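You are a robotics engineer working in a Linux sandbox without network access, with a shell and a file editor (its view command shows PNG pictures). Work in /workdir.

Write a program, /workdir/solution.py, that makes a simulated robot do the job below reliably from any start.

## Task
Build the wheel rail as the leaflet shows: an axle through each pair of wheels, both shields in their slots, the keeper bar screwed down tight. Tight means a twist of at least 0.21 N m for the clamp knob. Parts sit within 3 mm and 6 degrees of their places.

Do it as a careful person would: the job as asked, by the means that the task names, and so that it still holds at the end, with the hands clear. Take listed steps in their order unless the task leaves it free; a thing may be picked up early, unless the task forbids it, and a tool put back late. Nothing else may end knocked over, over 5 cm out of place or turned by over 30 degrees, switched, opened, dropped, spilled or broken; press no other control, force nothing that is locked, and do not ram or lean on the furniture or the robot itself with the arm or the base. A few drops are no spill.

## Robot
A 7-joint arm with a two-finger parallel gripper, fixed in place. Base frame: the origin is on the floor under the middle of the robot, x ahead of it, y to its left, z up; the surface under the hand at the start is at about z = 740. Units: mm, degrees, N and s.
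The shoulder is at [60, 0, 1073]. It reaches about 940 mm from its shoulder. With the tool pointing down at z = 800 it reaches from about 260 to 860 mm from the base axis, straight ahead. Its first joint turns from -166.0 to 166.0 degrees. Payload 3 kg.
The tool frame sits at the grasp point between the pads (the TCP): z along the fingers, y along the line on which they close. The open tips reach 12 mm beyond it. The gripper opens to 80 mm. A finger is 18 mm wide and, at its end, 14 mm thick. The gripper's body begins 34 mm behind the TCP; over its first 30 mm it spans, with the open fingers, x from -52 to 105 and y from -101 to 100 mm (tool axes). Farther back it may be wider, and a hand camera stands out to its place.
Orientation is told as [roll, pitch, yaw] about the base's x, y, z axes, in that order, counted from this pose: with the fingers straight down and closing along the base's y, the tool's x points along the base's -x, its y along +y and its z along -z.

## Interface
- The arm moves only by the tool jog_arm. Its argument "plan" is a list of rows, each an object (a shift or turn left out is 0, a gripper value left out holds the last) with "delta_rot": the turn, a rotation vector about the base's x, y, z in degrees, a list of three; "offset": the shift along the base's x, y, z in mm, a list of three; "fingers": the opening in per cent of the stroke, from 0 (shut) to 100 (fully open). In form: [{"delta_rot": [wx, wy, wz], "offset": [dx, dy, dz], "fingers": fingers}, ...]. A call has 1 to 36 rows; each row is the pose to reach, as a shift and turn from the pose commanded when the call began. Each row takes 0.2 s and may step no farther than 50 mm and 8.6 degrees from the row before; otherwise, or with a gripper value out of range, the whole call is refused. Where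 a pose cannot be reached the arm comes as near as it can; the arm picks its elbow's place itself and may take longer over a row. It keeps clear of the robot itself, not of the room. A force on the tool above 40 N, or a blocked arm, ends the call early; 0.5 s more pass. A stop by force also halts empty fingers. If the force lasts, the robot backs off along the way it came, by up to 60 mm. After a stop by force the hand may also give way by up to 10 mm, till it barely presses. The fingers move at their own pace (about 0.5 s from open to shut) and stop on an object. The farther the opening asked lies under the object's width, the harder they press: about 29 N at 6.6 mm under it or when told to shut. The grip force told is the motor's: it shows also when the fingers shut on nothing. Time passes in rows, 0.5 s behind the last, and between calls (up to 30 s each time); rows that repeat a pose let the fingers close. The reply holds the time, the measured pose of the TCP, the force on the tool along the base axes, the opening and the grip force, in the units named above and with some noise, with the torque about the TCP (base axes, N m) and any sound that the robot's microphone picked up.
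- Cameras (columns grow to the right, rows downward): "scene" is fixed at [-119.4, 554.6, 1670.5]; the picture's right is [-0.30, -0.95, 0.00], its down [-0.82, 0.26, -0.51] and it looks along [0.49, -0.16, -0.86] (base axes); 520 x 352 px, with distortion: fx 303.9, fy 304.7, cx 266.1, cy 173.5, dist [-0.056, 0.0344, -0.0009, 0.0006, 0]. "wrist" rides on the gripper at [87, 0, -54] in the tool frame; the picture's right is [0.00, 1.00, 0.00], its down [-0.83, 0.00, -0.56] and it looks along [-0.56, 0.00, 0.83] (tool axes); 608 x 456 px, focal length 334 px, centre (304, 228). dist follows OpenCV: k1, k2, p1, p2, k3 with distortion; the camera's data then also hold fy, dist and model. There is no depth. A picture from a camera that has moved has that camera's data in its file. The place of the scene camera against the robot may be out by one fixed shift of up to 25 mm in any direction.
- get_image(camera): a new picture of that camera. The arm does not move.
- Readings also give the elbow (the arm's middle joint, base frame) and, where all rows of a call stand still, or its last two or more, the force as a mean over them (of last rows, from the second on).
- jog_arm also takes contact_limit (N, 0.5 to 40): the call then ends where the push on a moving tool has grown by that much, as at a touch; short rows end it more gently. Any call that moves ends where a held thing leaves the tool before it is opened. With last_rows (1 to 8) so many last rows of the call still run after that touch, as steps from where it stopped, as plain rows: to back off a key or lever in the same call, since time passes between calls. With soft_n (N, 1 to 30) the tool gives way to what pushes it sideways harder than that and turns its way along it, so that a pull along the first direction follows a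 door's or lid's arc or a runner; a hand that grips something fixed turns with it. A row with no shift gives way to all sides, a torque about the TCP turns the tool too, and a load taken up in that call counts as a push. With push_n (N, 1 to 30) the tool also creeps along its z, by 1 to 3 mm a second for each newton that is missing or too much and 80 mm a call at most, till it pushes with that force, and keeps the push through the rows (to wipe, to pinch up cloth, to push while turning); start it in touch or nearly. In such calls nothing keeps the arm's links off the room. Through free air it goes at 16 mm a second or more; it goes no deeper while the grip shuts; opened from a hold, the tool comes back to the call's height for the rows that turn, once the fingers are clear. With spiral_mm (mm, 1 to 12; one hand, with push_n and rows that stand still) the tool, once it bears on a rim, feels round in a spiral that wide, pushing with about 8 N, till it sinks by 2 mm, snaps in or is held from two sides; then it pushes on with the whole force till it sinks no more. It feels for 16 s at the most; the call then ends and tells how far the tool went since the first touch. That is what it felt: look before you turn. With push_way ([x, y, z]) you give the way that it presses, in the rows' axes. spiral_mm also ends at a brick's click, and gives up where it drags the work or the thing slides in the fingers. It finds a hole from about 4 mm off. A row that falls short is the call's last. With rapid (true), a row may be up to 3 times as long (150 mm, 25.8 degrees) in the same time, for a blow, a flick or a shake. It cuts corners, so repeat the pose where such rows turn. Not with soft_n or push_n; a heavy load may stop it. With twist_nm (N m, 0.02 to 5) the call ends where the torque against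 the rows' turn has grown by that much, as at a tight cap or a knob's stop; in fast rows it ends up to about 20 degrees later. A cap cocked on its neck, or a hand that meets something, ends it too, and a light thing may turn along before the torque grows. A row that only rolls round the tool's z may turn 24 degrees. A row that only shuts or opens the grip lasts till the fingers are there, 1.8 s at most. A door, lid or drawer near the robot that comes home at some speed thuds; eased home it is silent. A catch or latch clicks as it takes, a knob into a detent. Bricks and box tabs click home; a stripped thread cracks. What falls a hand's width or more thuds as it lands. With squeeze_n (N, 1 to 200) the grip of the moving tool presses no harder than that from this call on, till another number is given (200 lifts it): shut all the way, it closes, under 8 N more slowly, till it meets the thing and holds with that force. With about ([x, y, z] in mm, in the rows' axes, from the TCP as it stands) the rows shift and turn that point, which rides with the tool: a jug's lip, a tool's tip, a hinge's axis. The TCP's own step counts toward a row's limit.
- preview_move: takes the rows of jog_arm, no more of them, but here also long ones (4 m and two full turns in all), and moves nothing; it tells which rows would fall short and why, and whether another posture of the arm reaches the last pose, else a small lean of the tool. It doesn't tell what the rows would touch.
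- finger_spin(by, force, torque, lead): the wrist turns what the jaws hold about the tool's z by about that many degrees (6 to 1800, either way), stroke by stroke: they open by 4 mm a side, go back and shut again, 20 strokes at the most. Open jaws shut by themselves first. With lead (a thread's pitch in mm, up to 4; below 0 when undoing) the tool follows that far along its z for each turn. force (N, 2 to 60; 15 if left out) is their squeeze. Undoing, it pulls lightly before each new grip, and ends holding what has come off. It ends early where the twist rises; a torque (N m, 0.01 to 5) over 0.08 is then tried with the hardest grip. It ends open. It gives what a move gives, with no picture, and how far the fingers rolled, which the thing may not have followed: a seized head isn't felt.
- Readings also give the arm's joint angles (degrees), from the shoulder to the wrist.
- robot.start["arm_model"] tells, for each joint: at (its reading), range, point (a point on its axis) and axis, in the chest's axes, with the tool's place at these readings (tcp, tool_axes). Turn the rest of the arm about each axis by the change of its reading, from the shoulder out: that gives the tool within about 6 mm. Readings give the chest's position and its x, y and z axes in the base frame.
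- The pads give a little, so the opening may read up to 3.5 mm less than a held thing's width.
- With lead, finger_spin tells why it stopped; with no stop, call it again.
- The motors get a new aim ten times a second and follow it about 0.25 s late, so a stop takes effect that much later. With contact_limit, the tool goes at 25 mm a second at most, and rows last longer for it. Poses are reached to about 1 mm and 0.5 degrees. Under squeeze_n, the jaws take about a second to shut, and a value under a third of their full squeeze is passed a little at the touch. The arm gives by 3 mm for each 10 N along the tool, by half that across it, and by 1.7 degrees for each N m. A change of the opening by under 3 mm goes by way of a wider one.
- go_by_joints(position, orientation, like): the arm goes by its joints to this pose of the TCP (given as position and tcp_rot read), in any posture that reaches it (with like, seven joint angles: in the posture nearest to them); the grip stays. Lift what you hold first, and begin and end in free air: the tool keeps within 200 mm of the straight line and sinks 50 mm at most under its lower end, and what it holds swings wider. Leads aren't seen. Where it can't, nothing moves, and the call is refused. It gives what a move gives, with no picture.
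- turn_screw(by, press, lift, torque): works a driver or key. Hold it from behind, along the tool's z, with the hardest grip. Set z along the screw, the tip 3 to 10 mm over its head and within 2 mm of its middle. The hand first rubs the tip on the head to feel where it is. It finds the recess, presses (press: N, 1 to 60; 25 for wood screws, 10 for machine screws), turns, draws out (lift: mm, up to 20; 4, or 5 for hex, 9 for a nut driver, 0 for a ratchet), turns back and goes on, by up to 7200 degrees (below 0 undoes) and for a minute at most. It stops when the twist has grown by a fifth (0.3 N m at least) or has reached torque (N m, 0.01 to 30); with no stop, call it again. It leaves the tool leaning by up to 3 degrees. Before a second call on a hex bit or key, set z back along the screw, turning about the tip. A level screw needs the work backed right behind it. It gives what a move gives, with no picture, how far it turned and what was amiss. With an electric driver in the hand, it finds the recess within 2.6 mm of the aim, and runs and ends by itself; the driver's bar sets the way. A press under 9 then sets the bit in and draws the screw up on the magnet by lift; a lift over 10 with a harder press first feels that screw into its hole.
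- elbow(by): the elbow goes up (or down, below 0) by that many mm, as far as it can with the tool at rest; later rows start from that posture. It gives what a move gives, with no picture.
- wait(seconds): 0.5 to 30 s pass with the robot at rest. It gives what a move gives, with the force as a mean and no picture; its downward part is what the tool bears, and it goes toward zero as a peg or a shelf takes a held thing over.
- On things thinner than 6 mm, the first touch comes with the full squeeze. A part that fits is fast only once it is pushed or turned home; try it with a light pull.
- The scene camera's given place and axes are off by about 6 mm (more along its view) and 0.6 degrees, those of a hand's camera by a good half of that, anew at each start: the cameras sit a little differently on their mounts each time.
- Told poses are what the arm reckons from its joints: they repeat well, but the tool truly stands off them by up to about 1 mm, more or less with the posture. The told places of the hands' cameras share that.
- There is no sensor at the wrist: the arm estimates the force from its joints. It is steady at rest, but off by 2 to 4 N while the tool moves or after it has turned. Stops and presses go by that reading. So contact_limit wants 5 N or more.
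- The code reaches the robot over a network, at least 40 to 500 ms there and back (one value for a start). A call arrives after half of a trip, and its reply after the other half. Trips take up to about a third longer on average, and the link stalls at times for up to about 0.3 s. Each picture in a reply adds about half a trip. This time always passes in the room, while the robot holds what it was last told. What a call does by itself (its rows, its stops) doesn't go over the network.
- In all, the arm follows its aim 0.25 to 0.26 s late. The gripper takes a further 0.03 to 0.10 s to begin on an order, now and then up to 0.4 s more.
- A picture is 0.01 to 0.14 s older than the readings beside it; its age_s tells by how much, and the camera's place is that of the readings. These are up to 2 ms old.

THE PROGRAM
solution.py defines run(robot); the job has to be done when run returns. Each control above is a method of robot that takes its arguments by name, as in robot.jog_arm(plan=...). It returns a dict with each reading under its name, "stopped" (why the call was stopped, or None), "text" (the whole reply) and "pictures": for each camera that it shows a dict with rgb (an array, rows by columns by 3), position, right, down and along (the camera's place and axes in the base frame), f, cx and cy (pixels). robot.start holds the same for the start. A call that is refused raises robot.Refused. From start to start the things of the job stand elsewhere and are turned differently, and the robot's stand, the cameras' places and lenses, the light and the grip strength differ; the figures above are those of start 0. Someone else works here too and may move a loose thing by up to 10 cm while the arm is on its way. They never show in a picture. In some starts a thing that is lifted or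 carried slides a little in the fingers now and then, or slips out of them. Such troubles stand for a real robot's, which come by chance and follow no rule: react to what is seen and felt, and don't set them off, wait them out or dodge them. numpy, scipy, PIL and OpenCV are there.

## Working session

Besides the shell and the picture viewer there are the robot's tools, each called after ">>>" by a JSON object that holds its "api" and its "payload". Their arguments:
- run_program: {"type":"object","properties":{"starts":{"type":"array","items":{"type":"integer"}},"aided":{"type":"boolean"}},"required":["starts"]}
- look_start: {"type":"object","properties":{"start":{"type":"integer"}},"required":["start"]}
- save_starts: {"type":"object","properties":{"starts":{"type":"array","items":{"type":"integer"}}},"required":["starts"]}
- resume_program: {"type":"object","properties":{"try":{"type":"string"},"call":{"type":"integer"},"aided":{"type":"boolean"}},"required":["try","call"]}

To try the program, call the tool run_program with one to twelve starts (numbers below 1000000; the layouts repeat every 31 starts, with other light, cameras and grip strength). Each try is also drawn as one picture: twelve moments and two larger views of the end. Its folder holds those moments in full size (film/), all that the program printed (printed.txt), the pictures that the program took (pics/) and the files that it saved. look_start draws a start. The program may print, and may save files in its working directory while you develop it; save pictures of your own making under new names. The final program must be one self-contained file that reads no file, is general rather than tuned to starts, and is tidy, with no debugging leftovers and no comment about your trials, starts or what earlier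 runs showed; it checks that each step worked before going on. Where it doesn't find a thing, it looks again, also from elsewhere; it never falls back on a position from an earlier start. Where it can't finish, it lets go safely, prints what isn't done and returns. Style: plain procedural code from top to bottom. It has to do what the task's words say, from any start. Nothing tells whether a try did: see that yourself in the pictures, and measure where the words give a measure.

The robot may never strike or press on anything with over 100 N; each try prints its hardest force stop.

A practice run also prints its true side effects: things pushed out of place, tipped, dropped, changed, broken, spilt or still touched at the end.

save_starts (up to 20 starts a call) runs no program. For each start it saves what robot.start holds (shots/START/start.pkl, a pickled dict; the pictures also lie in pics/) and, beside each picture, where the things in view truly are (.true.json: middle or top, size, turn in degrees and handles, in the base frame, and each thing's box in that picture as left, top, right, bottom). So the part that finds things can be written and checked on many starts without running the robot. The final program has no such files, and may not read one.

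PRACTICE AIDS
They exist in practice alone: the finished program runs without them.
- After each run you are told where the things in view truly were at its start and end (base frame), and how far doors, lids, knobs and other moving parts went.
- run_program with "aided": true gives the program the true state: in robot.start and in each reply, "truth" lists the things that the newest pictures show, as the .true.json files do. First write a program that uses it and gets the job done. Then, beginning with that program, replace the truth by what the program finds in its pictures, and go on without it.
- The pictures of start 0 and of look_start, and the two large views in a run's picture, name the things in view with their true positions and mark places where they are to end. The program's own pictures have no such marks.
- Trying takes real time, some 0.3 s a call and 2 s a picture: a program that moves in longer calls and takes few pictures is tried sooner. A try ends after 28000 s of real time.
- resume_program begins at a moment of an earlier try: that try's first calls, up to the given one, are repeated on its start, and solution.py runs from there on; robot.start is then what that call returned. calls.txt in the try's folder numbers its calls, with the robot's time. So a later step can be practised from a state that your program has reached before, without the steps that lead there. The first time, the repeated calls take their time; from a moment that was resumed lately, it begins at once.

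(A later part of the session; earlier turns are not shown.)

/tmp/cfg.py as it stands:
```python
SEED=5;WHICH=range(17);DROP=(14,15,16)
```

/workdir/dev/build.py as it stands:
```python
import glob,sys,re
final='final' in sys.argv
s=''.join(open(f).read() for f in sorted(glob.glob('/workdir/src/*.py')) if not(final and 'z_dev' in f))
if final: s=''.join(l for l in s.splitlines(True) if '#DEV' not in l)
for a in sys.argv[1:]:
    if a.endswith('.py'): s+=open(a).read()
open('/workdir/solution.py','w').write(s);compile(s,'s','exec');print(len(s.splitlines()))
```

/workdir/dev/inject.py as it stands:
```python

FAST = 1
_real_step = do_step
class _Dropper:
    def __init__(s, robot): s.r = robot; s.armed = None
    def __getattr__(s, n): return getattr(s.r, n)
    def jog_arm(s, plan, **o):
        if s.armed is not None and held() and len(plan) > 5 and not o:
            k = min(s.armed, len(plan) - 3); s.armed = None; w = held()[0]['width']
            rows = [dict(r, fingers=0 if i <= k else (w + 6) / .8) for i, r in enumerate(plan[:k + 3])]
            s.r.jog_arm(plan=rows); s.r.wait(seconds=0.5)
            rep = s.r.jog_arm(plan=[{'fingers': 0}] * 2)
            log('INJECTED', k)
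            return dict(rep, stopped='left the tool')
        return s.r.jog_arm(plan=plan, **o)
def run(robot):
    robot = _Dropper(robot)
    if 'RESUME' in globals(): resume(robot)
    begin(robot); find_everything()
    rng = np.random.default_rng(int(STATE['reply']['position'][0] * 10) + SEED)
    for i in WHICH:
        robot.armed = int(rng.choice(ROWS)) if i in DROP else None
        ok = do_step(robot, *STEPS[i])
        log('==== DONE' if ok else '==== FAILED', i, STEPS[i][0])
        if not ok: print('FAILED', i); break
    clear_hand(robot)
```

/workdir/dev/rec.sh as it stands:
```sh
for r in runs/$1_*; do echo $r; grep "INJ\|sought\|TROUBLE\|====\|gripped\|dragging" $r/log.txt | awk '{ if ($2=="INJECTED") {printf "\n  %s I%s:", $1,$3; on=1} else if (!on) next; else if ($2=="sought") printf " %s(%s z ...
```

>>> {"api": "run_program", "payload": {"starts": [7,9,10,13,16,23]}}

```text
start 7: the program ran to its end; ended at 864 s after 423 calls; force stops 0; side effects: clamp knob on the floor; picture: runs/044_start7/film.png
truly, at the start (base frame, mm): wheel rail frame middle [396.0, 495.0, 764.0], turned -45.0 degrees; rail wheel middle [-13.0, 678.0, 779.0], turned -45.0 degrees; rail wheel middle [49.0, 617.0, 779.0], turned -45.0 degrees; rail wheel middle [31.0, 723.0, 779.0], turned -45.0 degrees; rail wheel middle [93.0, 661.0, 779.0], turned -45.0 degrees; rail wheel middle [74.0, 767.0, 779.0], turned -45.0 degrees; rail wheel middle [137.0, 705.0, 779.0], turned -45.0 degrees; rail wheel middle [118.0, 811.0, 779.0], turned -45.0 degrees; rail wheel middle [180.0, 749.0, 779.0], turned -45.0 degrees; steel axle middle [694.0, 325.0, 766.0], turned -71.0 degrees; steel axle middle [708.0, 283.0, 766.0], turned -71.0 degrees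; steel axle middle [722.0, 242.0, 766.0], turned -71.0 degrees; steel axle middle [736.0, 200.0, 766.0], turned -71.0 degrees; side shield middle [217.0, 358.0, 768.0], turned -52.0 degrees; side shield middle [250.0, 384.0, 768.0], turned -52.0 degrees; keeper bar middle [284.0, 411.0, 764.0], turned -52.0 degrees
truly, at the end (base frame, mm): wheel rail frame middle [396.0, 495.0, 764.0], turned -45.0 degrees; rail wheel middle [387.0, 532.0, 783.0], turned -45.0 degrees; rail wheel middle [342.0, 577.0, 783.0], turned -45.0 degrees; rail wheel middle [434.0, 487.0, 783.0], turned -45.0 degrees; rail wheel middle [314.0, 549.0, 783.0], turned -45.0 degrees; rail wheel middle [478.0, 442.0, 783.0], turned -45.0 degrees; rail wheel middle [360.0, 505.0, 783.0], turned -45.0 degrees; rail wheel middle [451.0, 414.0, 783.0], turned -45.0 degrees; rail wheel middle [405.0, 459.0, 783.0], turned -45.0 degrees; side shield middle [360.0, 460.0, 775.0], turned -45.0 degrees; side shield middle [433.0, 531.0, 775.0], turned -45.0 degrees; keeper bar middle [396.0, 496.0, 787.0], turned -45.0 degrees; clamp knob middle [270.0, 621.0, 790.0], turned -135.0 degrees
Trouble: the wheel has slipped out of the fingers.
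Trouble: the knob is nowhere to be seen.
Trouble: the knob is nowhere to be seen.
FAILED 16

start 9: the program ran to its end; ended at 683 s after 368 calls; force stops 0; side effects: none; picture: runs/044_start9/film.png
truly, at the start (base frame, mm): wheel rail frame middle [692.0, -15.0, 764.0], turned -92.0 degrees; rail wheel middle [522.0, 326.0, 779.0], turned -84.0 degrees; rail wheel middle [531.0, 239.0, 779.0], turned -84.0 degrees; rail wheel middle [584.0, 332.0, 779.0], turned -84.0 degrees; rail wheel middle [593.0, 245.0, 779.0], turned -84.0 degrees; rail wheel middle [646.0, 339.0, 779.0], turned -84.0 degrees; rail wheel middle [655.0, 251.0, 779.0], turned -84.0 degrees; rail wheel middle [708.0, 345.0, 779.0], turned -84.0 degrees; rail wheel middle [716.0, 257.0, 779.0], turned -84.0 degrees; steel axle middle [725.0, -294.0, 766.0], turned -93.0 degrees; steel axle middle [724.0, -338.0, 766.0], turned -93.0 degrees; steel axle middle [722.0, -382.0, 766.0], turned -93.0 degrees; steel axle middle [720.0, -426.0, 766.0], turned -93.0 degrees; side shield middle [480.0, -33.0, 768.0], turned -93.0 degrees; side shield middle [522.0, -35.0, 768.0], turned -93.0 degrees; keeper bar middle [566.0, -38.0, 764.0], turned -93.0 degrees
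truly, at the end (base frame, mm): wheel rail frame middle [692.0, -15.0, 764.0], turned -92.0 degrees; rail wheel middle [675.0, 81.0, 783.0], turned -92.0 degrees; rail wheel middle [715.0, 80.0, 783.0], turned -92.0 degrees; rail wheel middle [673.0, 18.0, 783.0], turned -92.0 degrees; rail wheel middle [712.0, 16.0, 783.0], turned -92.0 degrees; rail wheel middle [670.0, -47.0, 783.0], turned -92.0 degrees; rail wheel middle [710.0, -48.0, 783.0], turned -92.0 degrees; rail wheel middle [667.0, -110.0, 783.0], turned -92.0 degrees; rail wheel middle [707.0, -112.0, 783.0], turned -92.0 degrees; steel axle middle [696.0, 81.0, 784.0], turned -92.0 degrees; steel axle middle [692.0, 17.0, 784.0], turned -92.0 degrees; steel axle middle [690.0, -48.0, 784.0], turned -92.0 degrees; steel axle middle [688.0, -111.0, 784.0], turned -92.0 degrees; side shield middle [641.0, -13.0, 775.0], turned -92.0 degrees; side shield middle [742.0, -18.0, 775.0], turned -92.0 degrees; keeper bar middle [692.0, -15.0, 787.0], turned -92.0 degrees

start 10: the program ran to its end; ended at 674 s after 378 calls; force stops 0; side effects: none; picture: runs/044_start10/film.png
truly, at the start (base frame, mm): wheel rail frame middle [451.0, 398.0, 764.0], turned -48.0 degrees; rail wheel middle [68.0, 545.0, 779.0], turned -20.0 degrees; rail wheel middle [150.0, 515.0, 779.0], turned -20.0 degrees; rail wheel middle [89.0, 603.0, 779.0], turned -20.0 degrees; rail wheel middle [171.0, 573.0, 779.0], turned -20.0 degrees; rail wheel middle [110.0, 662.0, 779.0], turned -20.0 degrees; rail wheel middle [193.0, 632.0, 779.0], turned -20.0 degrees; rail wheel middle [131.0, 720.0, 779.0], turned -20.0 degrees; rail wheel middle [214.0, 690.0, 779.0], turned -20.0 degrees; steel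 axle middle [729.0, 203.0, 766.0], turned -39.0 degrees; steel axle middle [763.0, 175.0, 766.0], turned -39.0 degrees; steel axle middle [798.0, 148.0, 766.0], turned -39.0 degrees; steel axle middle [832.0, 120.0, 766.0], turned -39.0 degrees; side shield middle [269.0, 213.0, 768.0], turned -44.0 degrees; side shield middle [298.0, 243.0, 768.0], turned -44.0 degrees; keeper bar middle [329.0, 275.0, 764.0], turned -44.0 degrees
truly, at the end (base frame, mm): wheel rail frame middle [451.0, 398.0, 764.0], turned -48.0 degrees; rail wheel middle [372.0, 457.0, 783.0], turned -48.0 degrees; rail wheel middle [402.0, 483.0, 783.0], turned -48.0 degrees; rail wheel middle [415.0, 409.0, 783.0], turned -48.0 degrees; rail wheel middle [444.0, 435.0, 783.0], turned -48.0 degrees; rail wheel middle [458.0, 361.0, 783.0], turned -48.0 degrees; rail wheel middle [487.0, 387.0, 783.0], turned -48.0 degrees; rail wheel middle [501.0, 314.0, 783.0], turned -48.0 degrees; rail wheel middle [530.0, 340.0, 783.0], turned -48.0 degrees; steel axle middle [387.0, 470.0, 784.0], turned -48.0 degrees; steel axle middle [430.0, 423.0, 784.0], turned -48.0 degrees; steel axle middle [473.0, 374.0, 784.0], turned -48.0 degrees; steel axle middle [515.0, 326.0, 784.0], turned -48.0 degrees; side shield middle [413.0, 365.0, 775.0], turned -48.0 degrees; side shield middle [488.0, 432.0, 775.0], turned -48.0 degrees; keeper bar middle [451.0, 397.0, 787.0], turned 132.0 degrees

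start 13: the program ran to its end; ended at 843 s after 415 calls; force stops 0; side effects: none; picture: runs/044_start13/film.png
truly, at the start (base frame, mm): wheel rail frame middle [590.0, 418.0, 764.0], turned -49.0 degrees; rail wheel middle [157.0, 607.0, 779.0], turned -40.0 degrees; rail wheel middle [224.0, 550.0, 779.0], turned -40.0 degrees; rail wheel middle [197.0, 654.0, 779.0], turned -40.0 degrees; rail wheel middle [264.0, 597.0, 779.0], turned -40.0 degrees; rail wheel middle [237.0, 701.0, 779.0], turned -40.0 degrees; rail wheel middle [304.0, 644.0, 779.0], turned -40.0 degrees; rail wheel middle [277.0, 749.0, 779.0], turned -40.0 degrees; rail wheel middle [344.0, 692.0, 779.0], turned -40.0 degrees; steel axle middle [780.0, 252.0, 766.0], turned -36.0 degrees; steel axle middle [815.0, 226.0, 766.0], turned -36.0 degrees; steel axle middle [851.0, 200.0, 766.0], turned -36.0 degrees; steel axle middle [886.0, 173.0, 766.0], turned -36.0 degrees; side shield middle [362.0, 307.0, 768.0], turned -53.0 degrees; side shield middle [396.0, 332.0, 768.0], turned -53.0 degrees; keeper bar middle [431.0, 358.0, 764.0], turned -53.0 degrees
truly, at the end (base frame, mm): wheel rail frame middle [590.0, 418.0, 764.0], turned -49.0 degrees; rail wheel middle [513.0, 477.0, 783.0], turned -49.0 degrees; rail wheel middle [542.0, 503.0, 783.0], turned -49.0 degrees; rail wheel middle [553.0, 428.0, 783.0], turned -49.0 degrees; rail wheel middle [583.0, 454.0, 783.0], turned -49.0 degrees; rail wheel middle [596.0, 380.0, 783.0], turned -49.0 degrees; rail wheel middle [626.0, 406.0, 783.0], turned -49.0 degrees; rail wheel middle [639.0, 333.0, 783.0], turned -49.0 degrees; rail wheel middle [668.0, 359.0, 783.0], turned -49.0 degrees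; steel axle middle [527.0, 490.0, 784.0], turned -49.0 degrees; steel axle middle [568.0, 442.0, 784.0], turned -49.0 degrees; steel axle middle [611.0, 393.0, 784.0], turned -49.0 degrees; steel axle middle [653.0, 345.0, 784.0], turned -49.0 degrees; side shield middle [553.0, 384.0, 775.0], turned -49.0 degrees; side shield middle [629.0, 450.0, 775.0], turned -49.0 degrees; keeper bar middle [590.0, 417.0, 787.0], turned -49.0 degrees

start 16: the program ran to its end; ended at 898 s after 471 calls; force stops 0; side effects: none; picture: runs/044_start16/film.png
truly, at the start (base frame, mm): wheel rail frame middle [666.0, 187.0, 764.0], turned -77.0 degrees; rail wheel middle [436.0, 559.0, 779.0], turned -91.0 degrees; rail wheel middle [434.0, 471.0, 779.0], turned -91.0 degrees; rail wheel middle [498.0, 558.0, 779.0], turned -91.0 degrees; rail wheel middle [496.0, 470.0, 779.0], turned -91.0 degrees; rail wheel middle [560.0, 557.0, 779.0], turned -91.0 degrees; rail wheel middle [558.0, 469.0, 779.0], turned -91.0 degrees; rail wheel middle [622.0, 556.0, 779.0], turned -91.0 degrees; rail wheel middle [620.0, 468.0, 779.0], turned -91.0 degrees; steel axle middle [559.0, -89.0, 766.0], turned -85.0 degrees; steel axle middle [563.0, -133.0, 766.0], turned -85.0 degrees; steel axle middle [567.0, -177.0, 766.0], turned -85.0 degrees; steel axle middle [571.0, -221.0, 766.0], turned -85.0 degrees; side shield middle [422.0, 184.0, 768.0], turned -93.0 degrees; side shield middle [464.0, 182.0, 768.0], turned -93.0 degrees; keeper bar middle [508.0, 179.0, 764.0], turned -93.0 degrees
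truly, at the end (base frame, mm): wheel rail frame middle [666.0, 187.0, 764.0], turned -76.0 degrees; rail wheel middle [677.0, 223.0, 783.0], turned -76.0 degrees; rail wheel middle [663.0, 285.0, 783.0], turned -77.0 degrees; rail wheel middle [692.0, 160.0, 783.0], turned -76.0 degrees; rail wheel middle [625.0, 276.0, 783.0], turned -77.0 degrees; rail wheel middle [708.0, 98.0, 783.0], turned -76.0 degrees; rail wheel middle [640.0, 214.0, 783.0], turned -76.0 degrees; rail wheel middle [670.0, 89.0, 783.0], turned 104.0 degrees; rail wheel middle [654.0, 151.0, 783.0], turned -76.0 degrees; steel axle middle [643.0, 280.0, 784.0], turned -77.0 degrees; steel axle middle [659.0, 218.0, 784.0], turned -76.0 degrees; steel axle middle [674.0, 155.0, 784.0], turned -76.0 degrees; steel axle middle [689.0, 93.0, 784.0], turned -76.0 degrees; side shield middle [617.0, 174.0, 775.0], turned -77.0 degrees; side shield middle [715.0, 198.0, 775.0], turned -76.0 degrees; keeper bar middle [665.0, 186.0, 787.0], turned -76.0 degrees
Trouble: the wheel has slipped out of the fingers.
Trouble: the axle has slid in the fingers.
Trouble: the knob has slipped out of the fingers.

start 23: the program ran to its end; ended at 607 s after 321 calls; force stops 0; side effects: keeper bar on the floor; picture: runs/044_start23/film.png
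truly, at the start (base frame, mm): wheel rail frame middle [452.0, 545.0, 764.0], turned -43.0 degrees; rail wheel middle [25.0, 719.0, 779.0], turned -61.0 degrees; rail wheel middle [69.0, 643.0, 779.0], turned -61.0 degrees; rail wheel middle [79.0, 750.0, 779.0], turned -61.0 degrees; rail wheel middle [123.0, 673.0, 779.0], turned -61.0 degrees; rail wheel middle [133.0, 780.0, 779.0], turned -61.0 degrees; rail wheel middle [177.0, 704.0, 779.0], turned -61.0 degrees; rail wheel middle [187.0, 811.0, 779.0], turned -61.0 degrees; rail wheel middle [231.0, 734.0, 779.0], turned -61.0 degrees; steel axle middle [619.0, 334.0, 766.0], turned -45.0 degrees; steel axle middle [650.0, 302.0, 766.0], turned -45.0 degrees; steel axle middle [681.0, 271.0, 766.0], turned -45.0 degrees; steel axle middle [712.0, 240.0, 766.0], turned -45.0 degrees; side shield middle [288.0, 395.0, 768.0], turned -49.0 degrees; side shield middle [319.0, 423.0, 768.0], turned -49.0 degrees; keeper bar middle [133.0, 454.0, 759.0], turned -46.0 degrees
truly, at the end (base frame, mm): wheel rail frame middle [452.0, 545.0, 764.0], turned -43.0 degrees; rail wheel middle [415.0, 553.0, 783.0], turned -43.0 degrees; rail wheel middle [395.0, 625.0, 783.0], turned -43.0 degrees; rail wheel middle [489.0, 537.0, 783.0], turned -43.0 degrees; rail wheel middle [368.0, 596.0, 783.0], turned -43.0 degrees; rail wheel middle [536.0, 495.0, 783.0], turned -43.0 degrees; rail wheel middle [442.0, 581.0, 783.0], turned -43.0 degrees; rail wheel middle [509.0, 466.0, 783.0], turned -43.0 degrees; rail wheel middle [463.0, 509.0, 783.0], turned -43.0 degrees; side shield middle [417.0, 509.0, 775.0], turned -43.0 degrees; side shield middle [486.0, 582.0, 775.0], turned -43.0 degrees; keeper bar middle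 [-50.0, 348.0, 10.0], turned -25.0 degrees
Trouble: the keeper is nowhere to be seen.
Trouble: the keeper is nowhere to be seen.
FAILED 14
```

```bash
cd /workdir && sh dev/rec.sh 044 300; cat dev/slips2.py | head -30
```

```text
runs/044_start10

  427 I0: keeper(T z757.2 r96.6 p-0.03) g16.80F keeper(T z738.3 r-0.97 p-0.14) g15.90T DONE
  549 I0: g24.70T DONE

runs/044_start13

  508 I0: keeper(T z755.9 r94.9 p0.07) g16.80F keeper(T z739.4 r0.35 p-0.04) g15.80T DONE
  635 I0: g24.60T DONE

runs/044_start16

  560 I0: keeper(T z756.6 r-97.1 p0.18) g17.20F keeper(T z763.0 r-71.7 p-0.20) g22.40F keeper(T z744.5 r-0.57 p-1.41) g15.80T DONE
  721 I0: g24.80T DONE

runs/044_start23

  457 I0: !keeper-is-nowhere-to !keeper-is-nowhere-to FAILED

runs/044_start7

  586 I0: keeper(T z745.4 r-0.20 p0.12) g15.80T DONE
  671 I0: g24.80T DONE

runs/044_start9

  443 I0: keeper(T z746.0 r0.22 p-0.04) g15.90T DONE
  511 I0: g24.80T DONE

exec(open('dev/lib.py').read())
for run in sorted(glob.glob('runs/02[2-9]_*')+glob.glob('runs/0[3-9]*')):
    if not os.path.exists(run+'/log.txt'): continue
    n=0;inj=False;pend=None;g=None
    for l in open(run+'/log.txt'):
        w=l.split()
        if len(w)<2: continue
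        if w[1]=='pic': n=int(w[2])
        if w[1]=='INJECTED': inj=True
        if w[1]=='gripped': g=(n,float(w[0]));inj=False;pend=None
        if 'has slipped' in l and not inj and g: pend=(w[3],g,float(w[0]))
        m=re.search(r'sought (\w+) (\w+) \[(.*)\]',l)
        if m and pend:
            v=np.array(list(map(float,m[3].split())))
            try: load(run[5:],pend[1][0])
            except Exception: continue
            a=TOOL['pose'][:2,3];F=where(the('frame'))
            print(m[1][:2],m[2][0],int(norm(v[:2]-a)),end=' | ');pend=None
```

```bash
cd /workdir && echo "SEED=7;WHICH=range(15);DROP=(3,8,9,10,11,13);ROWS=(2,3,3,4,5)" > /tmp/cfg.py; python dev/build.py dev/inject.py /tmp/cfg.py; cp -r src /tmp/src045
```

```text
1945
```

>>> {"api": "run_program", "payload": {"starts": [0,8,11,14,19,26]}}

```text
start 0: the program ran to its end; ended at 1195 s after 475 calls; force stops 0; side effects: none; picture: runs/045_start0/film.png
truly, at the start (base frame, mm): wheel rail frame middle [472.0, 481.0, 764.0], turned -40.0 degrees; rail wheel middle [56.0, 639.0, 779.0], turned -61.0 degrees; rail wheel middle [99.0, 562.0, 779.0], turned -61.0 degrees; rail wheel middle [110.0, 669.0, 779.0], turned -61.0 degrees; rail wheel middle [153.0, 593.0, 779.0], turned -61.0 degrees; rail wheel middle [164.0, 700.0, 779.0], turned -61.0 degrees; rail wheel middle [207.0, 623.0, 779.0], turned -61.0 degrees; rail wheel middle [218.0, 730.0, 779.0], turned -61.0 degrees; rail wheel middle [261.0, 653.0, 779.0], turned -61.0 degrees; steel axle middle [594.0, 249.0, 766.0], turned -43.0 degrees; steel axle middle [626.0, 219.0, 766.0], turned -43.0 degrees; steel axle middle [658.0, 189.0, 766.0], turned -43.0 degrees; steel axle middle [691.0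, 159.0, 766.0], turned -43.0 degrees; side shield middle [287.0, 287.0, 768.0], turned -45.0 degrees; side shield middle [317.0, 317.0, 768.0], turned -45.0 degrees; keeper bar middle [392.0, 389.0, 759.0], turned 140.0 degrees
truly, at the end (base frame, mm): wheel rail frame middle [472.0, 481.0, 764.0], turned -40.0 degrees; rail wheel middle [461.0, 517.0, 783.0], turned -40.0 degrees; rail wheel middle [412.0, 559.0, 783.0], turned -40.0 degrees; rail wheel middle [510.0, 476.0, 783.0], turned -40.0 degrees; rail wheel middle [387.0, 529.0, 783.0], turned -40.0 degrees; rail wheel middle [560.0, 433.0, 783.0], turned -40.0 degrees; rail wheel middle [436.0, 487.0, 783.0], turned 140.0 degrees; rail wheel middle [534.0, 403.0, 783.0], turned -40.0 degrees; rail wheel middle [484.0, 446.0, 783.0], turned -40.0 degrees; steel axle middle [399.0, 543.0, 784.0], turned -40.0 degrees; steel axle middle [448.0, 501.0, 784.0], turned -40.0 degrees; steel axle middle [469.0, 333.0, 744.0], turned 53.0 degrees; side shield middle [287.0, 287.0, 768.0], turned -45.0 degrees; side shield middle [317.0, 317.0, 768.0], turned -45.0 degrees; keeper bar middle [391.0, 388.0, 759.0], turned 139.0 degrees; clamp knob middle [679.0, -27.0, 751.0], turned -58.0 degrees
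Trouble: the wheel has slipped out of the fingers.
Trouble: the axle has slipped out of the fingers.
Trouble: the axle has slipped out of the fingers.
Trouble: the axle has slipped out of the fingers.
Trouble: the axle is nowhere to be seen.
Trouble: the hand cannot get at the axle.
Trouble: the axle is nowhere to be seen.
FAILED 11

start 8: the program ran to its end; ended at 868 s after 435 calls; force stops 2, the hardest at 40 N; side effects: rail axle on the floor; picture: runs/045_start8/film.png
truly, at the start (base frame, mm): wheel rail frame middle [452.0, 504.0, 764.0], turned 124.0 degrees; rail wheel middle [61.0, 680.0, 779.0], turned -56.0 degrees; rail wheel middle [109.0, 606.0, 779.0], turned -56.0 degrees; rail wheel middle [112.0, 714.0, 779.0], turned -56.0 degrees; rail wheel middle [161.0, 641.0, 779.0], turned -56.0 degrees; rail wheel middle [164.0, 748.0, 779.0], turned -56.0 degrees; rail wheel middle [213.0, 675.0, 779.0], turned -56.0 degrees; rail wheel middle [216.0, 783.0, 779.0], turned -56.0 degrees; rail wheel middle [264.0, 709.0, 779.0], turned -56.0 degrees; steel axle middle [618.0, 309.0, 766.0], turned -45.0 degrees; steel axle middle [649.0, 278.0, 766.0], turned -45.0 degrees; steel axle middle [680.0, 247.0, 766.0], turned -45.0 degrees; steel axle middle [711.0, 216.0, 766.0], turned -45.0 degrees; side shield middle [294.0, 335.0, 768.0], turned -46.0 degrees; side shield middle [324.0, 364.0, 768.0], turned -46.0 degrees; keeper bar middle [356.0, 394.0, 764.0], turned -46.0 degrees
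truly, at the end (base frame, mm): wheel rail frame middle [452.0, 504.0, 764.0], turned 124.0 degrees; rail wheel middle [451.0, 542.0, 783.0], turned -56.0 degrees; rail wheel middle [415.0, 595.0, 783.0], turned -56.0 degrees; rail wheel middle [487.0, 489.0, 783.0], turned -56.0 degrees; rail wheel middle [383.0, 573.0, 783.0], turned -56.0 degrees; rail wheel middle [523.0, 435.0, 783.0], turned -56.0 degrees; rail wheel middle [419.0, 520.0, 783.0], turned -56.0 degrees; rail wheel middle [491.0, 412.0, 783.0], turned -56.0 degrees; rail wheel middle [455.0, 467.0, 783.0], turned -56.0 degrees; steel axle middle [399.0, 584.0, 784.0], turned -56.0 degrees; steel axle middle [434.0, 531.0, 784.0], turned -56.0 degrees; steel axle middle [470.0, 478.0, 784.0], turned -55.0 degrees; side shield middle [294.0, 335.0, 768.0], turned -46.0 degrees; side shield middle [324.0, 364.0, 768.0], turned -46.0 degrees; keeper bar middle [356.0, 394.0, 764.0], turned -46.0 degrees; clamp knob middle [496.0, 121.0, 751.0], turned -38.0 degrees
Trouble: the wheel has slipped out of the fingers.
Trouble: the axle has slipped out of the fingers.
Trouble: the axle has slipped out of the fingers.
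Trouble: the axle has slipped out of the fingers.
Trouble: the axle has slipped out of the fingers.
Trouble: the hand cannot get at the axle.
Trouble: the hand cannot get at the axle.
FAILED 11

start 11: the program ran to its end; ended at 1108 s after 557 calls; force stops 0; side effects: none; picture: runs/045_start11/film.png
truly, at the start (base frame, mm): wheel rail frame middle [463.0, 520.0, 764.0], turned -34.0 degrees; rail wheel middle [76.0, 634.0, 779.0], turned -40.0 degrees; rail wheel middle [143.0, 577.0, 779.0], turned -40.0 degrees; rail wheel middle [116.0, 681.0, 779.0], turned -40.0 degrees; rail wheel middle [183.0, 624.0, 779.0], turned -40.0 degrees; rail wheel middle [156.0, 729.0, 779.0], turned -40.0 degrees; rail wheel middle [223.0, 672.0, 779.0], turned -40.0 degrees; rail wheel middle [196.0, 776.0, 779.0], turned -40.0 degrees; rail wheel middle [263.0, 719.0, 779.0], turned -40.0 degrees; steel axle middle [605.0, 267.0, 766.0], turned -54.0 degrees; steel axle middle [630.0, 231.0, 766.0], turned -54.0 degrees; steel axle middle [656.0, 195.0, 766.0], turned -54.0 degrees; steel axle middle [681.0, 159.0, 766.0], turned -54.0 degrees; side shield middle [291.0, 357.0, 768.0], turned -46.0 degrees; side shield middle [321.0, 386.0, 768.0], turned -46.0 degrees; keeper bar middle [352.0, 417.0, 764.0], turned -46.0 degrees
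truly, at the end (base frame, mm): wheel rail frame middle [463.0, 520.0, 764.0], turned -34.0 degrees; rail wheel middle [372.0, 557.0, 783.0], turned -34.0 degrees; rail wheel middle [394.0, 589.0, 783.0], turned -34.0 degrees; rail wheel middle [425.0, 522.0, 783.0], turned 146.0 degrees; rail wheel middle [447.0, 555.0, 783.0], turned -34.0 degrees; rail wheel middle [479.0, 486.0, 783.0], turned -34.0 degrees; rail wheel middle [501.0, 519.0, 783.0], turned -34.0 degrees; rail wheel middle [532.0, 451.0, 783.0], turned -34.0 degrees; rail wheel middle [554.0, 484.0, 783.0], turned -34.0 degrees; steel axle middle [383.0, 574.0, 784.0], turned -34.0 degrees; steel axle middle [436.0, 538.0, 784.0], turned -34.0 degrees; steel axle middle [490.0, 503.0, 784.0], turned 146.0 degrees; steel axle middle [543.0, 467.0, 784.0], turned -34.0 degrees; side shield middle [435.0, 477.0, 775.0], turned 146.0 degrees; side shield middle [491.0, 562.0, 775.0], turned -34.0 degrees; keeper bar middle [463.0, 520.0, 787.0], turned -34.0 degrees
Trouble: the wheel has slipped out of the fingers.
Trouble: the axle has slipped out of the fingers.
Trouble: the axle has slipped out of the fingers.
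Trouble: the axle has slipped out of the fingers.
Trouble: the axle has slipped out of the fingers.
Trouble: the shield has slipped out of the fingers.
Trouble: the shield has slipped out of the fingers.
Trouble: the fingers did not get the shield.
Trouble: the keeper is not where it should be.

start 14: the program ran to its end; ended at 947 s after 524 calls; force stops 0; side effects: none; picture: runs/045_start14/film.png
truly, at the start (base frame, mm): wheel rail frame middle [503.0, 434.0, 764.0], turned 132.0 degrees; rail wheel middle [119.0, 582.0, 779.0], turned -52.0 degrees; rail wheel middle [173.0, 512.0, 779.0], turned -52.0 degrees; rail wheel middle [168.0, 620.0, 779.0], turned -52.0 degrees; rail wheel middle [222.0, 551.0, 779.0], turned -52.0 degrees; rail wheel middle [216.0, 658.0, 779.0], turned -52.0 degrees; rail wheel middle [271.0, 589.0, 779.0], turned -52.0 degrees; rail wheel middle [265.0, 697.0, 779.0], turned -52.0 degrees; rail wheel middle [319.0, 627.0, 779.0], turned -52.0 degrees; steel axle middle [706.0, 259.0, 766.0], turned -47.0 degrees; steel axle middle [736.0, 227.0, 766.0], turned -47.0 degrees; steel axle middle [766.0, 194.0, 766.0], turned -47.0 degrees; steel axle middle [796.0, 162.0, 766.0], turned -47.0 degrees; side shield middle [370.0, 277.0, 768.0], turned -47.0 degrees; side shield middle [401.0, 306.0, 768.0], turned -47.0 degrees; keeper bar middle [433.0, 336.0, 764.0], turned -47.0 degrees
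truly, at the end (base frame, mm): 
Trouble: the wheel has slipped out of the fingers.
Trouble: a move fell short (out of reach).
Trouble: the hand has no room to put the wheel in.
Trouble: the axle has slipped out of the fingers.
Trouble: the axle has slipped out of the fingers.
Trouble: the axle has slipped out of the fingers.
Trouble: the axle has slipped out of the fingers.
Trouble: the shield has slipped out of the fingers.

start 19: the program ran to its end; ended at 872 s after 507 calls; force stops 1, the hardest at 40 N; side effects: none; picture: runs/045_start19/film.png
truly, at the start (base frame, mm): wheel rail frame middle [507.0, 417.0, 764.0], turned -46.0 degrees; rail wheel middle [197.0, 690.0, 779.0], turned -39.0 degrees; rail wheel middle [265.0, 634.0, 779.0], turned -39.0 degrees; rail wheel middle [237.0, 738.0, 779.0], turned -39.0 degrees; rail wheel middle [305.0, 682.0, 779.0], turned -39.0 degrees; rail wheel middle [276.0, 786.0, 779.0], turned -39.0 degrees; rail wheel middle [344.0, 731.0, 779.0], turned -39.0 degrees; rail wheel middle [315.0, 834.0, 779.0], turned -39.0 degrees; rail wheel middle [383.0, 779.0, 779.0], turned -39.0 degrees; steel axle middle [690.0, 235.0, 766.0], turned -48.0 degrees; steel axle middle [719.0, 203.0, 766.0], turned -48.0 degrees; steel axle middle [749.0, 170.0, 766.0], turned -48.0 degrees; steel axle middle [778.0, 137.0, 766.0], turned -48.0 degrees; side shield middle [325.0, 309.0, 768.0], turned -49.0 degrees; side shield middle [357.0, 337.0, 768.0], turned -49.0 degrees; keeper bar middle [390.0, 366.0, 764.0], turned -49.0 degrees
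truly, at the end (base frame, mm): wheel rail frame middle [507.0, 417.0, 764.0], turned -46.0 degrees; rail wheel middle [426.0, 472.0, 783.0], turned -46.0 degrees; rail wheel middle [454.0, 499.0, 783.0], turned -46.0 degrees; rail wheel middle [471.0, 427.0, 783.0], turned 134.0 degrees; rail wheel middle [499.0, 453.0, 783.0], turned -46.0 degrees; rail wheel middle [516.0, 380.0, 783.0], turned -46.0 degrees; rail wheel middle [544.0, 407.0, 783.0], turned -46.0 degrees; rail wheel middle [559.0, 333.0, 783.0], turned -46.0 degrees; rail wheel middle [587.0, 360.0, 783.0], turned -46.0 degrees; steel axle middle [441.0, 486.0, 784.0], turned -46.0 degrees; steel axle middle [485.0, 440.0, 784.0], turned -46.0 degrees; steel axle middle [529.0, 393.0, 784.0], turned -46.0 degrees; steel axle middle [573.0, 347.0, 784.0], turned -46.0 degrees; side shield middle [471.0, 382.0, 775.0], turned -46.0 degrees; side shield middle [543.0, 452.0, 775.0], turned -46.0 degrees; keeper bar middle [508.0, 416.0, 787.0], turned -46.0 degrees
Trouble: the wheel has slipped out of the fingers.
Trouble: the axle has slipped out of the fingers.
Trouble: a move fell short (stopped in row 5: the force on the tool passed its limit at 40 N (the readings are from after the stop); the commanded pose is now the measured one).
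Trouble: the axle has slipped out of the fingers.
Trouble: the axle has slipped out of the fingers.
Trouble: the axle has slipped out of the fingers.
Trouble: the shield has slipped out of the fingers.

start 26: the program ran to its end; ended at 1197 s after 524 calls; force stops 2, the hardest at 40 N; side effects: rail axle on the floor; picture: runs/045_start26/film.png
truly, at the start (base frame, mm): wheel rail frame middle [459.0, 409.0, 764.0], turned -46.0 degrees; rail wheel middle [107.0, 712.0, 779.0], turned -79.0 degrees; rail wheel middle [124.0, 625.0, 779.0], turned -79.0 degrees; rail wheel middle [168.0, 724.0, 779.0], turned -79.0 degrees; rail wheel middle [185.0, 637.0, 779.0], turned -79.0 degrees; rail wheel middle [229.0, 736.0, 779.0], turned -79.0 degrees; rail wheel middle [246.0, 649.0, 779.0], turned -79.0 degrees; rail wheel middle [290.0, 748.0, 779.0], turned -79.0 degrees; rail wheel middle [307.0, 661.0, 779.0], turned -79.0 degrees; steel axle middle [653.0, 203.0, 766.0], turned -45.0 degrees; steel axle middle [684.0, 171.0, 766.0], turned -45.0 degrees; steel axle middle [715.0, 140.0, 766.0], turned -45.0 degrees; steel axle middle [746.0, 109.0, 766.0], turned -45.0 degrees; side shield middle [313.0, 265.0, 768.0], turned -48.0 degrees; side shield middle [344.0, 293.0, 768.0], turned -48.0 degrees; keeper bar middle [377.0, 322.0, 764.0], turned -48.0 degrees
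truly, at the end (base frame, mm): wheel rail frame middle [459.0, 409.0, 764.0], turned -46.0 degrees; rail wheel middle [495.0, 399.0, 783.0], turned -46.0 degrees; rail wheel middle [406.0, 491.0, 783.0], turned -46.0 degrees; rail wheel middle [466.0, 371.0, 783.0], turned -46.0 degrees; rail wheel middle [377.0, 464.0, 783.0], turned -46.0 degrees; rail wheel middle [541.0, 353.0, 783.0], turned -46.0 degrees; rail wheel middle [450.0, 445.0, 783.0], turned -46.0 degrees; rail wheel middle [512.0, 325.0, 783.0], turned -46.0 degrees; rail wheel middle [422.0, 418.0, 783.0], turned -46.0 degrees; steel axle middle [392.0, 478.0, 784.0], turned -46.0 degrees; steel axle middle [436.0, 432.0, 784.0], turned 134.0 degrees; steel axle middle [481.0, 386.0, 784.0], turned -46.0 degrees; side shield middle [314.0, 265.0, 768.0], turned -48.0 degrees; side shield middle [345.0, 293.0, 768.0], turned -48.0 degrees; keeper bar middle [378.0, 322.0, 764.0], turned -48.0 degrees; clamp knob middle [517.0, 37.0, 751.0], turned 71.0 degrees
Trouble: the wheel has slipped out of the fingers.
Trouble: the axle has slipped out of the fingers.
Trouble: the axle has slipped out of the fingers.
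Trouble: the fingers met something on the way to the axle.
Trouble: the axle has slipped out of the fingers.
Trouble: the axle has slipped out of the fingers.
Trouble: the hand cannot get at the axle.
Trouble: the hand cannot get at the axle.
FAILED 11
```

```bash
cd /workdir && sh dev/rec.sh 045 260; for r in 8 26 19; do echo == $r; grep -B3 -A2 "passed its limit" runs/045_start$r/log.txt | grep -v "fallen\|pic" | cut -c1-165; done
```

```text
runs/045_start0

  132 I3: wheel(T z754.8 r-75.4 p0.00) g55.40F wheel(T z750.3 r-84.6 p0.00) g55.60F g19.80T DONE
  395 I2: axle(F z765.8 r-0.00 p0.00) g7.00T DONE
  470 I2: axle(F z765.8 r-0.00 p0.00) g7.00T DONE
  548 I5: !axle-is-nowhere-to g7.00T DONE

runs/045_start11

  104 I3: wheel(T z768.5 r-0.08 p0.00) g19.80T DONE
  240 I4: axle(T z745.2 r-0.00 p0.35) g6.70F g6.90T DONE
  323 I2: axle(F z766.8 r-0.00 p0.00) g6.90T DONE
  382 I5: axle(T z766.4 r0.00 p0.33) g6.90F g6.90T DONE
  480 I4: axle(T z757.4 r0.00 p-18.9) g6.70F g6.90T DONE
  618 I2: shield(T z762.4 r-89.8 p-0.17) g44.90F !shield-has-slipped-out shield(T z773.8 r60.9 p-0.27) g29.20F !fingers-did-not-get !keeper-is-not-where shield(T z759.6 r74.2 p-0.58) g45.10F shield(T z768.8 r90.0 p0.06) g3.00T DONE

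runs/045_start14

  103 I3: wheel(T z754.5 r-79.5 p0.00) g55.40F wheel(T z749.6 r-88.8 p-0.00) g55.60F !move-fell-short-(out !hand-has-no-room g19.70T DONE
  342 I5: axle(T z756.8 r0.00 p-16.3) g7.00F g6.80T DONE
  438 I3: axle(T z766.6 r0.00 p0.21) g6.80F g7.00T DONE
  536 I2: axle(F z766.7 r-0.00 p-0.00) g6.80T DONE
  596 I4: axle(T z760.1 r0.00 p-22.0) g7.00F g7.00T DONE
  717 I3: shield(T z773.5 r57.2 p-0.03) DRAG shield(T z773.2 r-57.4 p-0.12) g44.60F shield(T z763.4 r-89.1 p0.08) g45.10F shield(T z769.8 r-89.8 p0.03) g3.00T DONE

runs/045_start19

  100 I3: wheel(T z778.4 r-19.4 p0.00) g19.70T DONE
  293 I5: axle(T z756.4 r0.00 p0.23) g7.10F !move-fell-short-(stopped g7.10T DONE
  395 I4: axle(T z768.5 r0.00 p23.4) g7.10F g7.10T DONE
  488 I3: axle(F z766.7 r0.00 p-0.00) g7.10T DONE
  560 I4: axle(T z763.4 r0.00 p-17.5) g7.10F g7.10T DONE
  681 I3: shield(T z773.7 r56.9 p-0.09) DRAG shield(T z773.9 r-56.9 p0.10) g44.70F shield(T z768.9 r89.8 p-0.02) g3.20T DONE

runs/045_start26

  118 I2: wheel(T z768.1 r-88.1 p0.00) g55.20F g20.00T DONE
  334 I3: axle(T z763.5 r0.00 p0.19) g6.80F g7.00T DONE
  442 I5: axle(T z741.4 r0.00 p-0.25) !fingers-met-something-on axle(T z740.6 r0.00 p-0.14) g6.50F g7.00T DONE
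  579 I3: axle(T z764.4 r0.00 p0.11) g7.00F g7.00T DONE
  687 I3: axle(T z759.4 r0.00 p1.09) !hand-cannot-get-at axle(T z748.1 r0.00 p-0.00) DRAG axle(T z748.1 r-0.00 p-0.00) DRAG axle(T z748.1 r0.00 p-0.00) !hand-cannot-get-at FAILED

runs/045_start8

  110 I3: wheel(T z749.8 r-88.2 p0.00) g55.10F wheel(T z748.4 r-89.0 p-0.00) g55.10F g20.00T DONE
  338 I3: axle(T z770.6 r-0.00 p0.10) g7.00F g7.00T DONE
  436 I3: axle(T z766.2 r0.00 p-0.21) g7.00F g7.00T DONE
  532 I3: axle(T z765.9 r-0.00 p-0.32) g7.00F g7.00T DONE
  611 I3: axle(T z756.0 r0.00 p-0.00) !hand-cannot-get-at axle(T z756.0 r0.00 p-0.00) DRAG axle(T z756.0 r0.00 p0.00) DRAG axle(T z756.0 r0.00 p0.00) !hand-cannot-get-at FAILED

== 8
758     . 6 {'contact_limit': 9} [527.3 485.0 775.7] [0.25 0.16 -0.25] [0.03 0.14 0.17] [0.5, -0.8, -1.1] 0.06 0.00 16.60 [53, 46, -8, 96, 9, 38, 5] 
761     . 15 {'contact_limit': 7} [527.7 485.1 764.2] [0.65 0.26 16.2] [0.03 0.14 0.17] [0.4, -0.3, 0.0] -0.04 0.00 16.70 [53, 47, -7, 95, 9, 37, 5] ["stopped in row
762     . 2  [527.7 485.1 764.2] [0.00 0.00 3.00] [0.06 -0.08 -0.00] [0.6, -1.7, 4.4] -0.06 0.00 16.70 [53, 47, -7, 95, 9, 37, 5] 
763     . 7 {'contact_limit': 20} [531.6 488.2 764.3] [-16.7 -11.0 2.20] [-0.16 0.05 0.00] [-0.5, -0.9, 1.1] 0.00 0.00 0.00 [53, 48, -7, 93, 9, 38, 5] ['stops so far
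766     . 10  [580.0 448.5 928.1] [0.03 -0.24 -0.29] [0.21 0.14 -0.09] [-1.1, -0.1, 0.5] 0.13 79.90 0.20 [36, 45, 0, 69, 17, 84, -17] ['stops so far: 1, the hardest 
--
809     . 6 {'contact_limit': 9} [532.9 476.9 776.4] [0.32 0.40 0.44] [0.00 0.00 0.17] [0.3, 0.8, 1.2] 0.02 0.00 16.90 [24, 48, 23, 95, -26, 41, -153] ['stops so far
811     . 15 {'contact_limit': 7} [532.5 476.3 764.1] [-0.08 -0.20 16.1] [0.00 0.00 0.17] [0.4, -0.6, 0.9] -0.07 0.00 16.70 [24, 50, 22, 95, -27, 40, -152] ['stops s
812     . 2  [532.5 476.3 764.1] [0.00 0.00 3.00] [0.00 0.00 0.00] [-1.5, -2.3, 6.3] -0.05 0.00 16.50 [24, 50, 22, 95, -27, 40, -152] ['stops so far: 1, the hardest 
813     . 7 {'contact_limit': 20} [533.4 477.5 764.2] [-15.5 -17.7 2.20] [-0.06 0.08 0.10] [0.0, -0.1, 1.1] 0.00 0.00 0.10 [24, 50, 22, 94, -27, 40, -153] ['stops so
820     . 28  [585.3 439.4 928.1] [0.30 -0.17 -0.29] [-0.25 -0.11 0.07] [-0.7, 0.8, -2.8] 0.05 79.50 0.00 [32, 45, 5, 70, 12, 83, -15] ['stops so far: 2, the hardest
== 26
963     . 6 {'contact_limit': 9} [335.8 398.8 768.7] [-0.70 0.61 0.61] [0.00 0.00 0.08] [-1.6, 0.2, 1.3] 0.05 0.00 17.80 [53, 25, 1, 138, -2, 16, -164] 
965     . 15 {'contact_limit': 7} [336.7 398.9 756.7] [0.20 0.71 16.6] [0.00 0.00 0.08] [-0.1, -1.3, -0.4] -0.11 0.00 17.80 [54, 27, 0, 137, 0, 14, -166] ["stopped i
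967     . 2  [336.7 398.9 756.7] [0.00 0.00 3.00] [0.00 0.00 0.00] [-1.1, -3.6, 7.5] -0.11 0.00 18.60 [54, 27, 0, 137, 0, 14, -166] 
968     . 36 {'contact_limit': 20} [334.9 401.1 756.5] [92.8 -103.9 1.90] [-0.14 0.01 0.00] [-1.6, -0.5, -1.0] 0.11 0.00 0.10 [55, 27, 0, 137, 0, 14, -165] ['stops s
975     . 28  [395.5 369.8 925.4] [-0.24 -0.53 -0.34] [-0.23 -0.15 0.00] [-1.3, 0.8, -3.0] -0.18 79.80 0.10 [54, 14, -12, 121, 19, 66, -27] ['stops so far: 1, the ha
--
1046     . 6 {'contact_limit': 9} [444.8 277.2 768.1] [0.06 0.20 0.02] [0.00 0.00 -0.07] [1.2, -0.1, 0.5] -0.01 0.00 17.50 [57, 26, -17, 139, 26, 17, -25] ['stops so
1048     . 15 {'contact_limit': 7} [445.2 277.0 757.0] [0.46 -0.00 16.9] [0.00 -0.00 -0.17] [-1.5, 0.8, 0.3] 0.00 0.00 17.70 [56, 28, -15, 138, 28, 15, -26] ['stops 
1049     . 2  [445.3 277.1 757.0] [0.10 0.10 3.00] [0.00 0.00 0.00] [-3.6, -0.4, 8.2] -0.03 0.00 17.60 [56, 28, -15, 138, 27, 15, -26] ['stops so far: 1, the hardest
1051     . 36 {'contact_limit': 20} [450.8 273.5 757.1] [-113.4 74.1 2.20] [-0.13 0.15 -0.10] [-0.2, -1.4, 0.2] 0.00 0.00 0.00 [55, 28, -15, 137, 27, 16, -26] ['stop
1054     . 11  [479.0 249.3 925.4] [-0.08 0.82 -0.34] [0.30 -0.24 -0.13] [0.4, -3.5, 0.1] -0.29 80.00 0.00 [53, 13, -28, 124, 23, 66, -30] ['stops so far: 2, the har
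== 19
345     . fits [0.77 0.52 0.50 0.66 0.65]
345 held axle 0.77 [-0.00 0.16 -1.23] [0.00 -0.89 -0.10]
345 measure axle board 0.92 1.00 [-0.36 0.08 -0.00 -0.00 0.00 0.09]
347     . 5  [721.6 264.4 778.8] [-0.40 -0.27 5.66] [0.05 -0.05 -0.24] [-0.1, 0.0, 0.2] -0.07 7.10 19.50 [17, 52, 6, 83, -7, 45, -15] ['stops so far: 1, the hardest 
347 TROUBLE a move fell short (stopped in row 5: the force on the tool passed its limit at 40 N (the readings are from after the stop); the commanded pose is now the
349     . 7  [725.4 268.3 882.2] [-0.33 0.29 0.20] [0.05 -0.05 -0.24] [0.3, -0.5, -0.3] 0.04 7.10 19.70 [16, 42, 7, 83, -6, 54, -16] ['stops so far: 1, the hardest a
```

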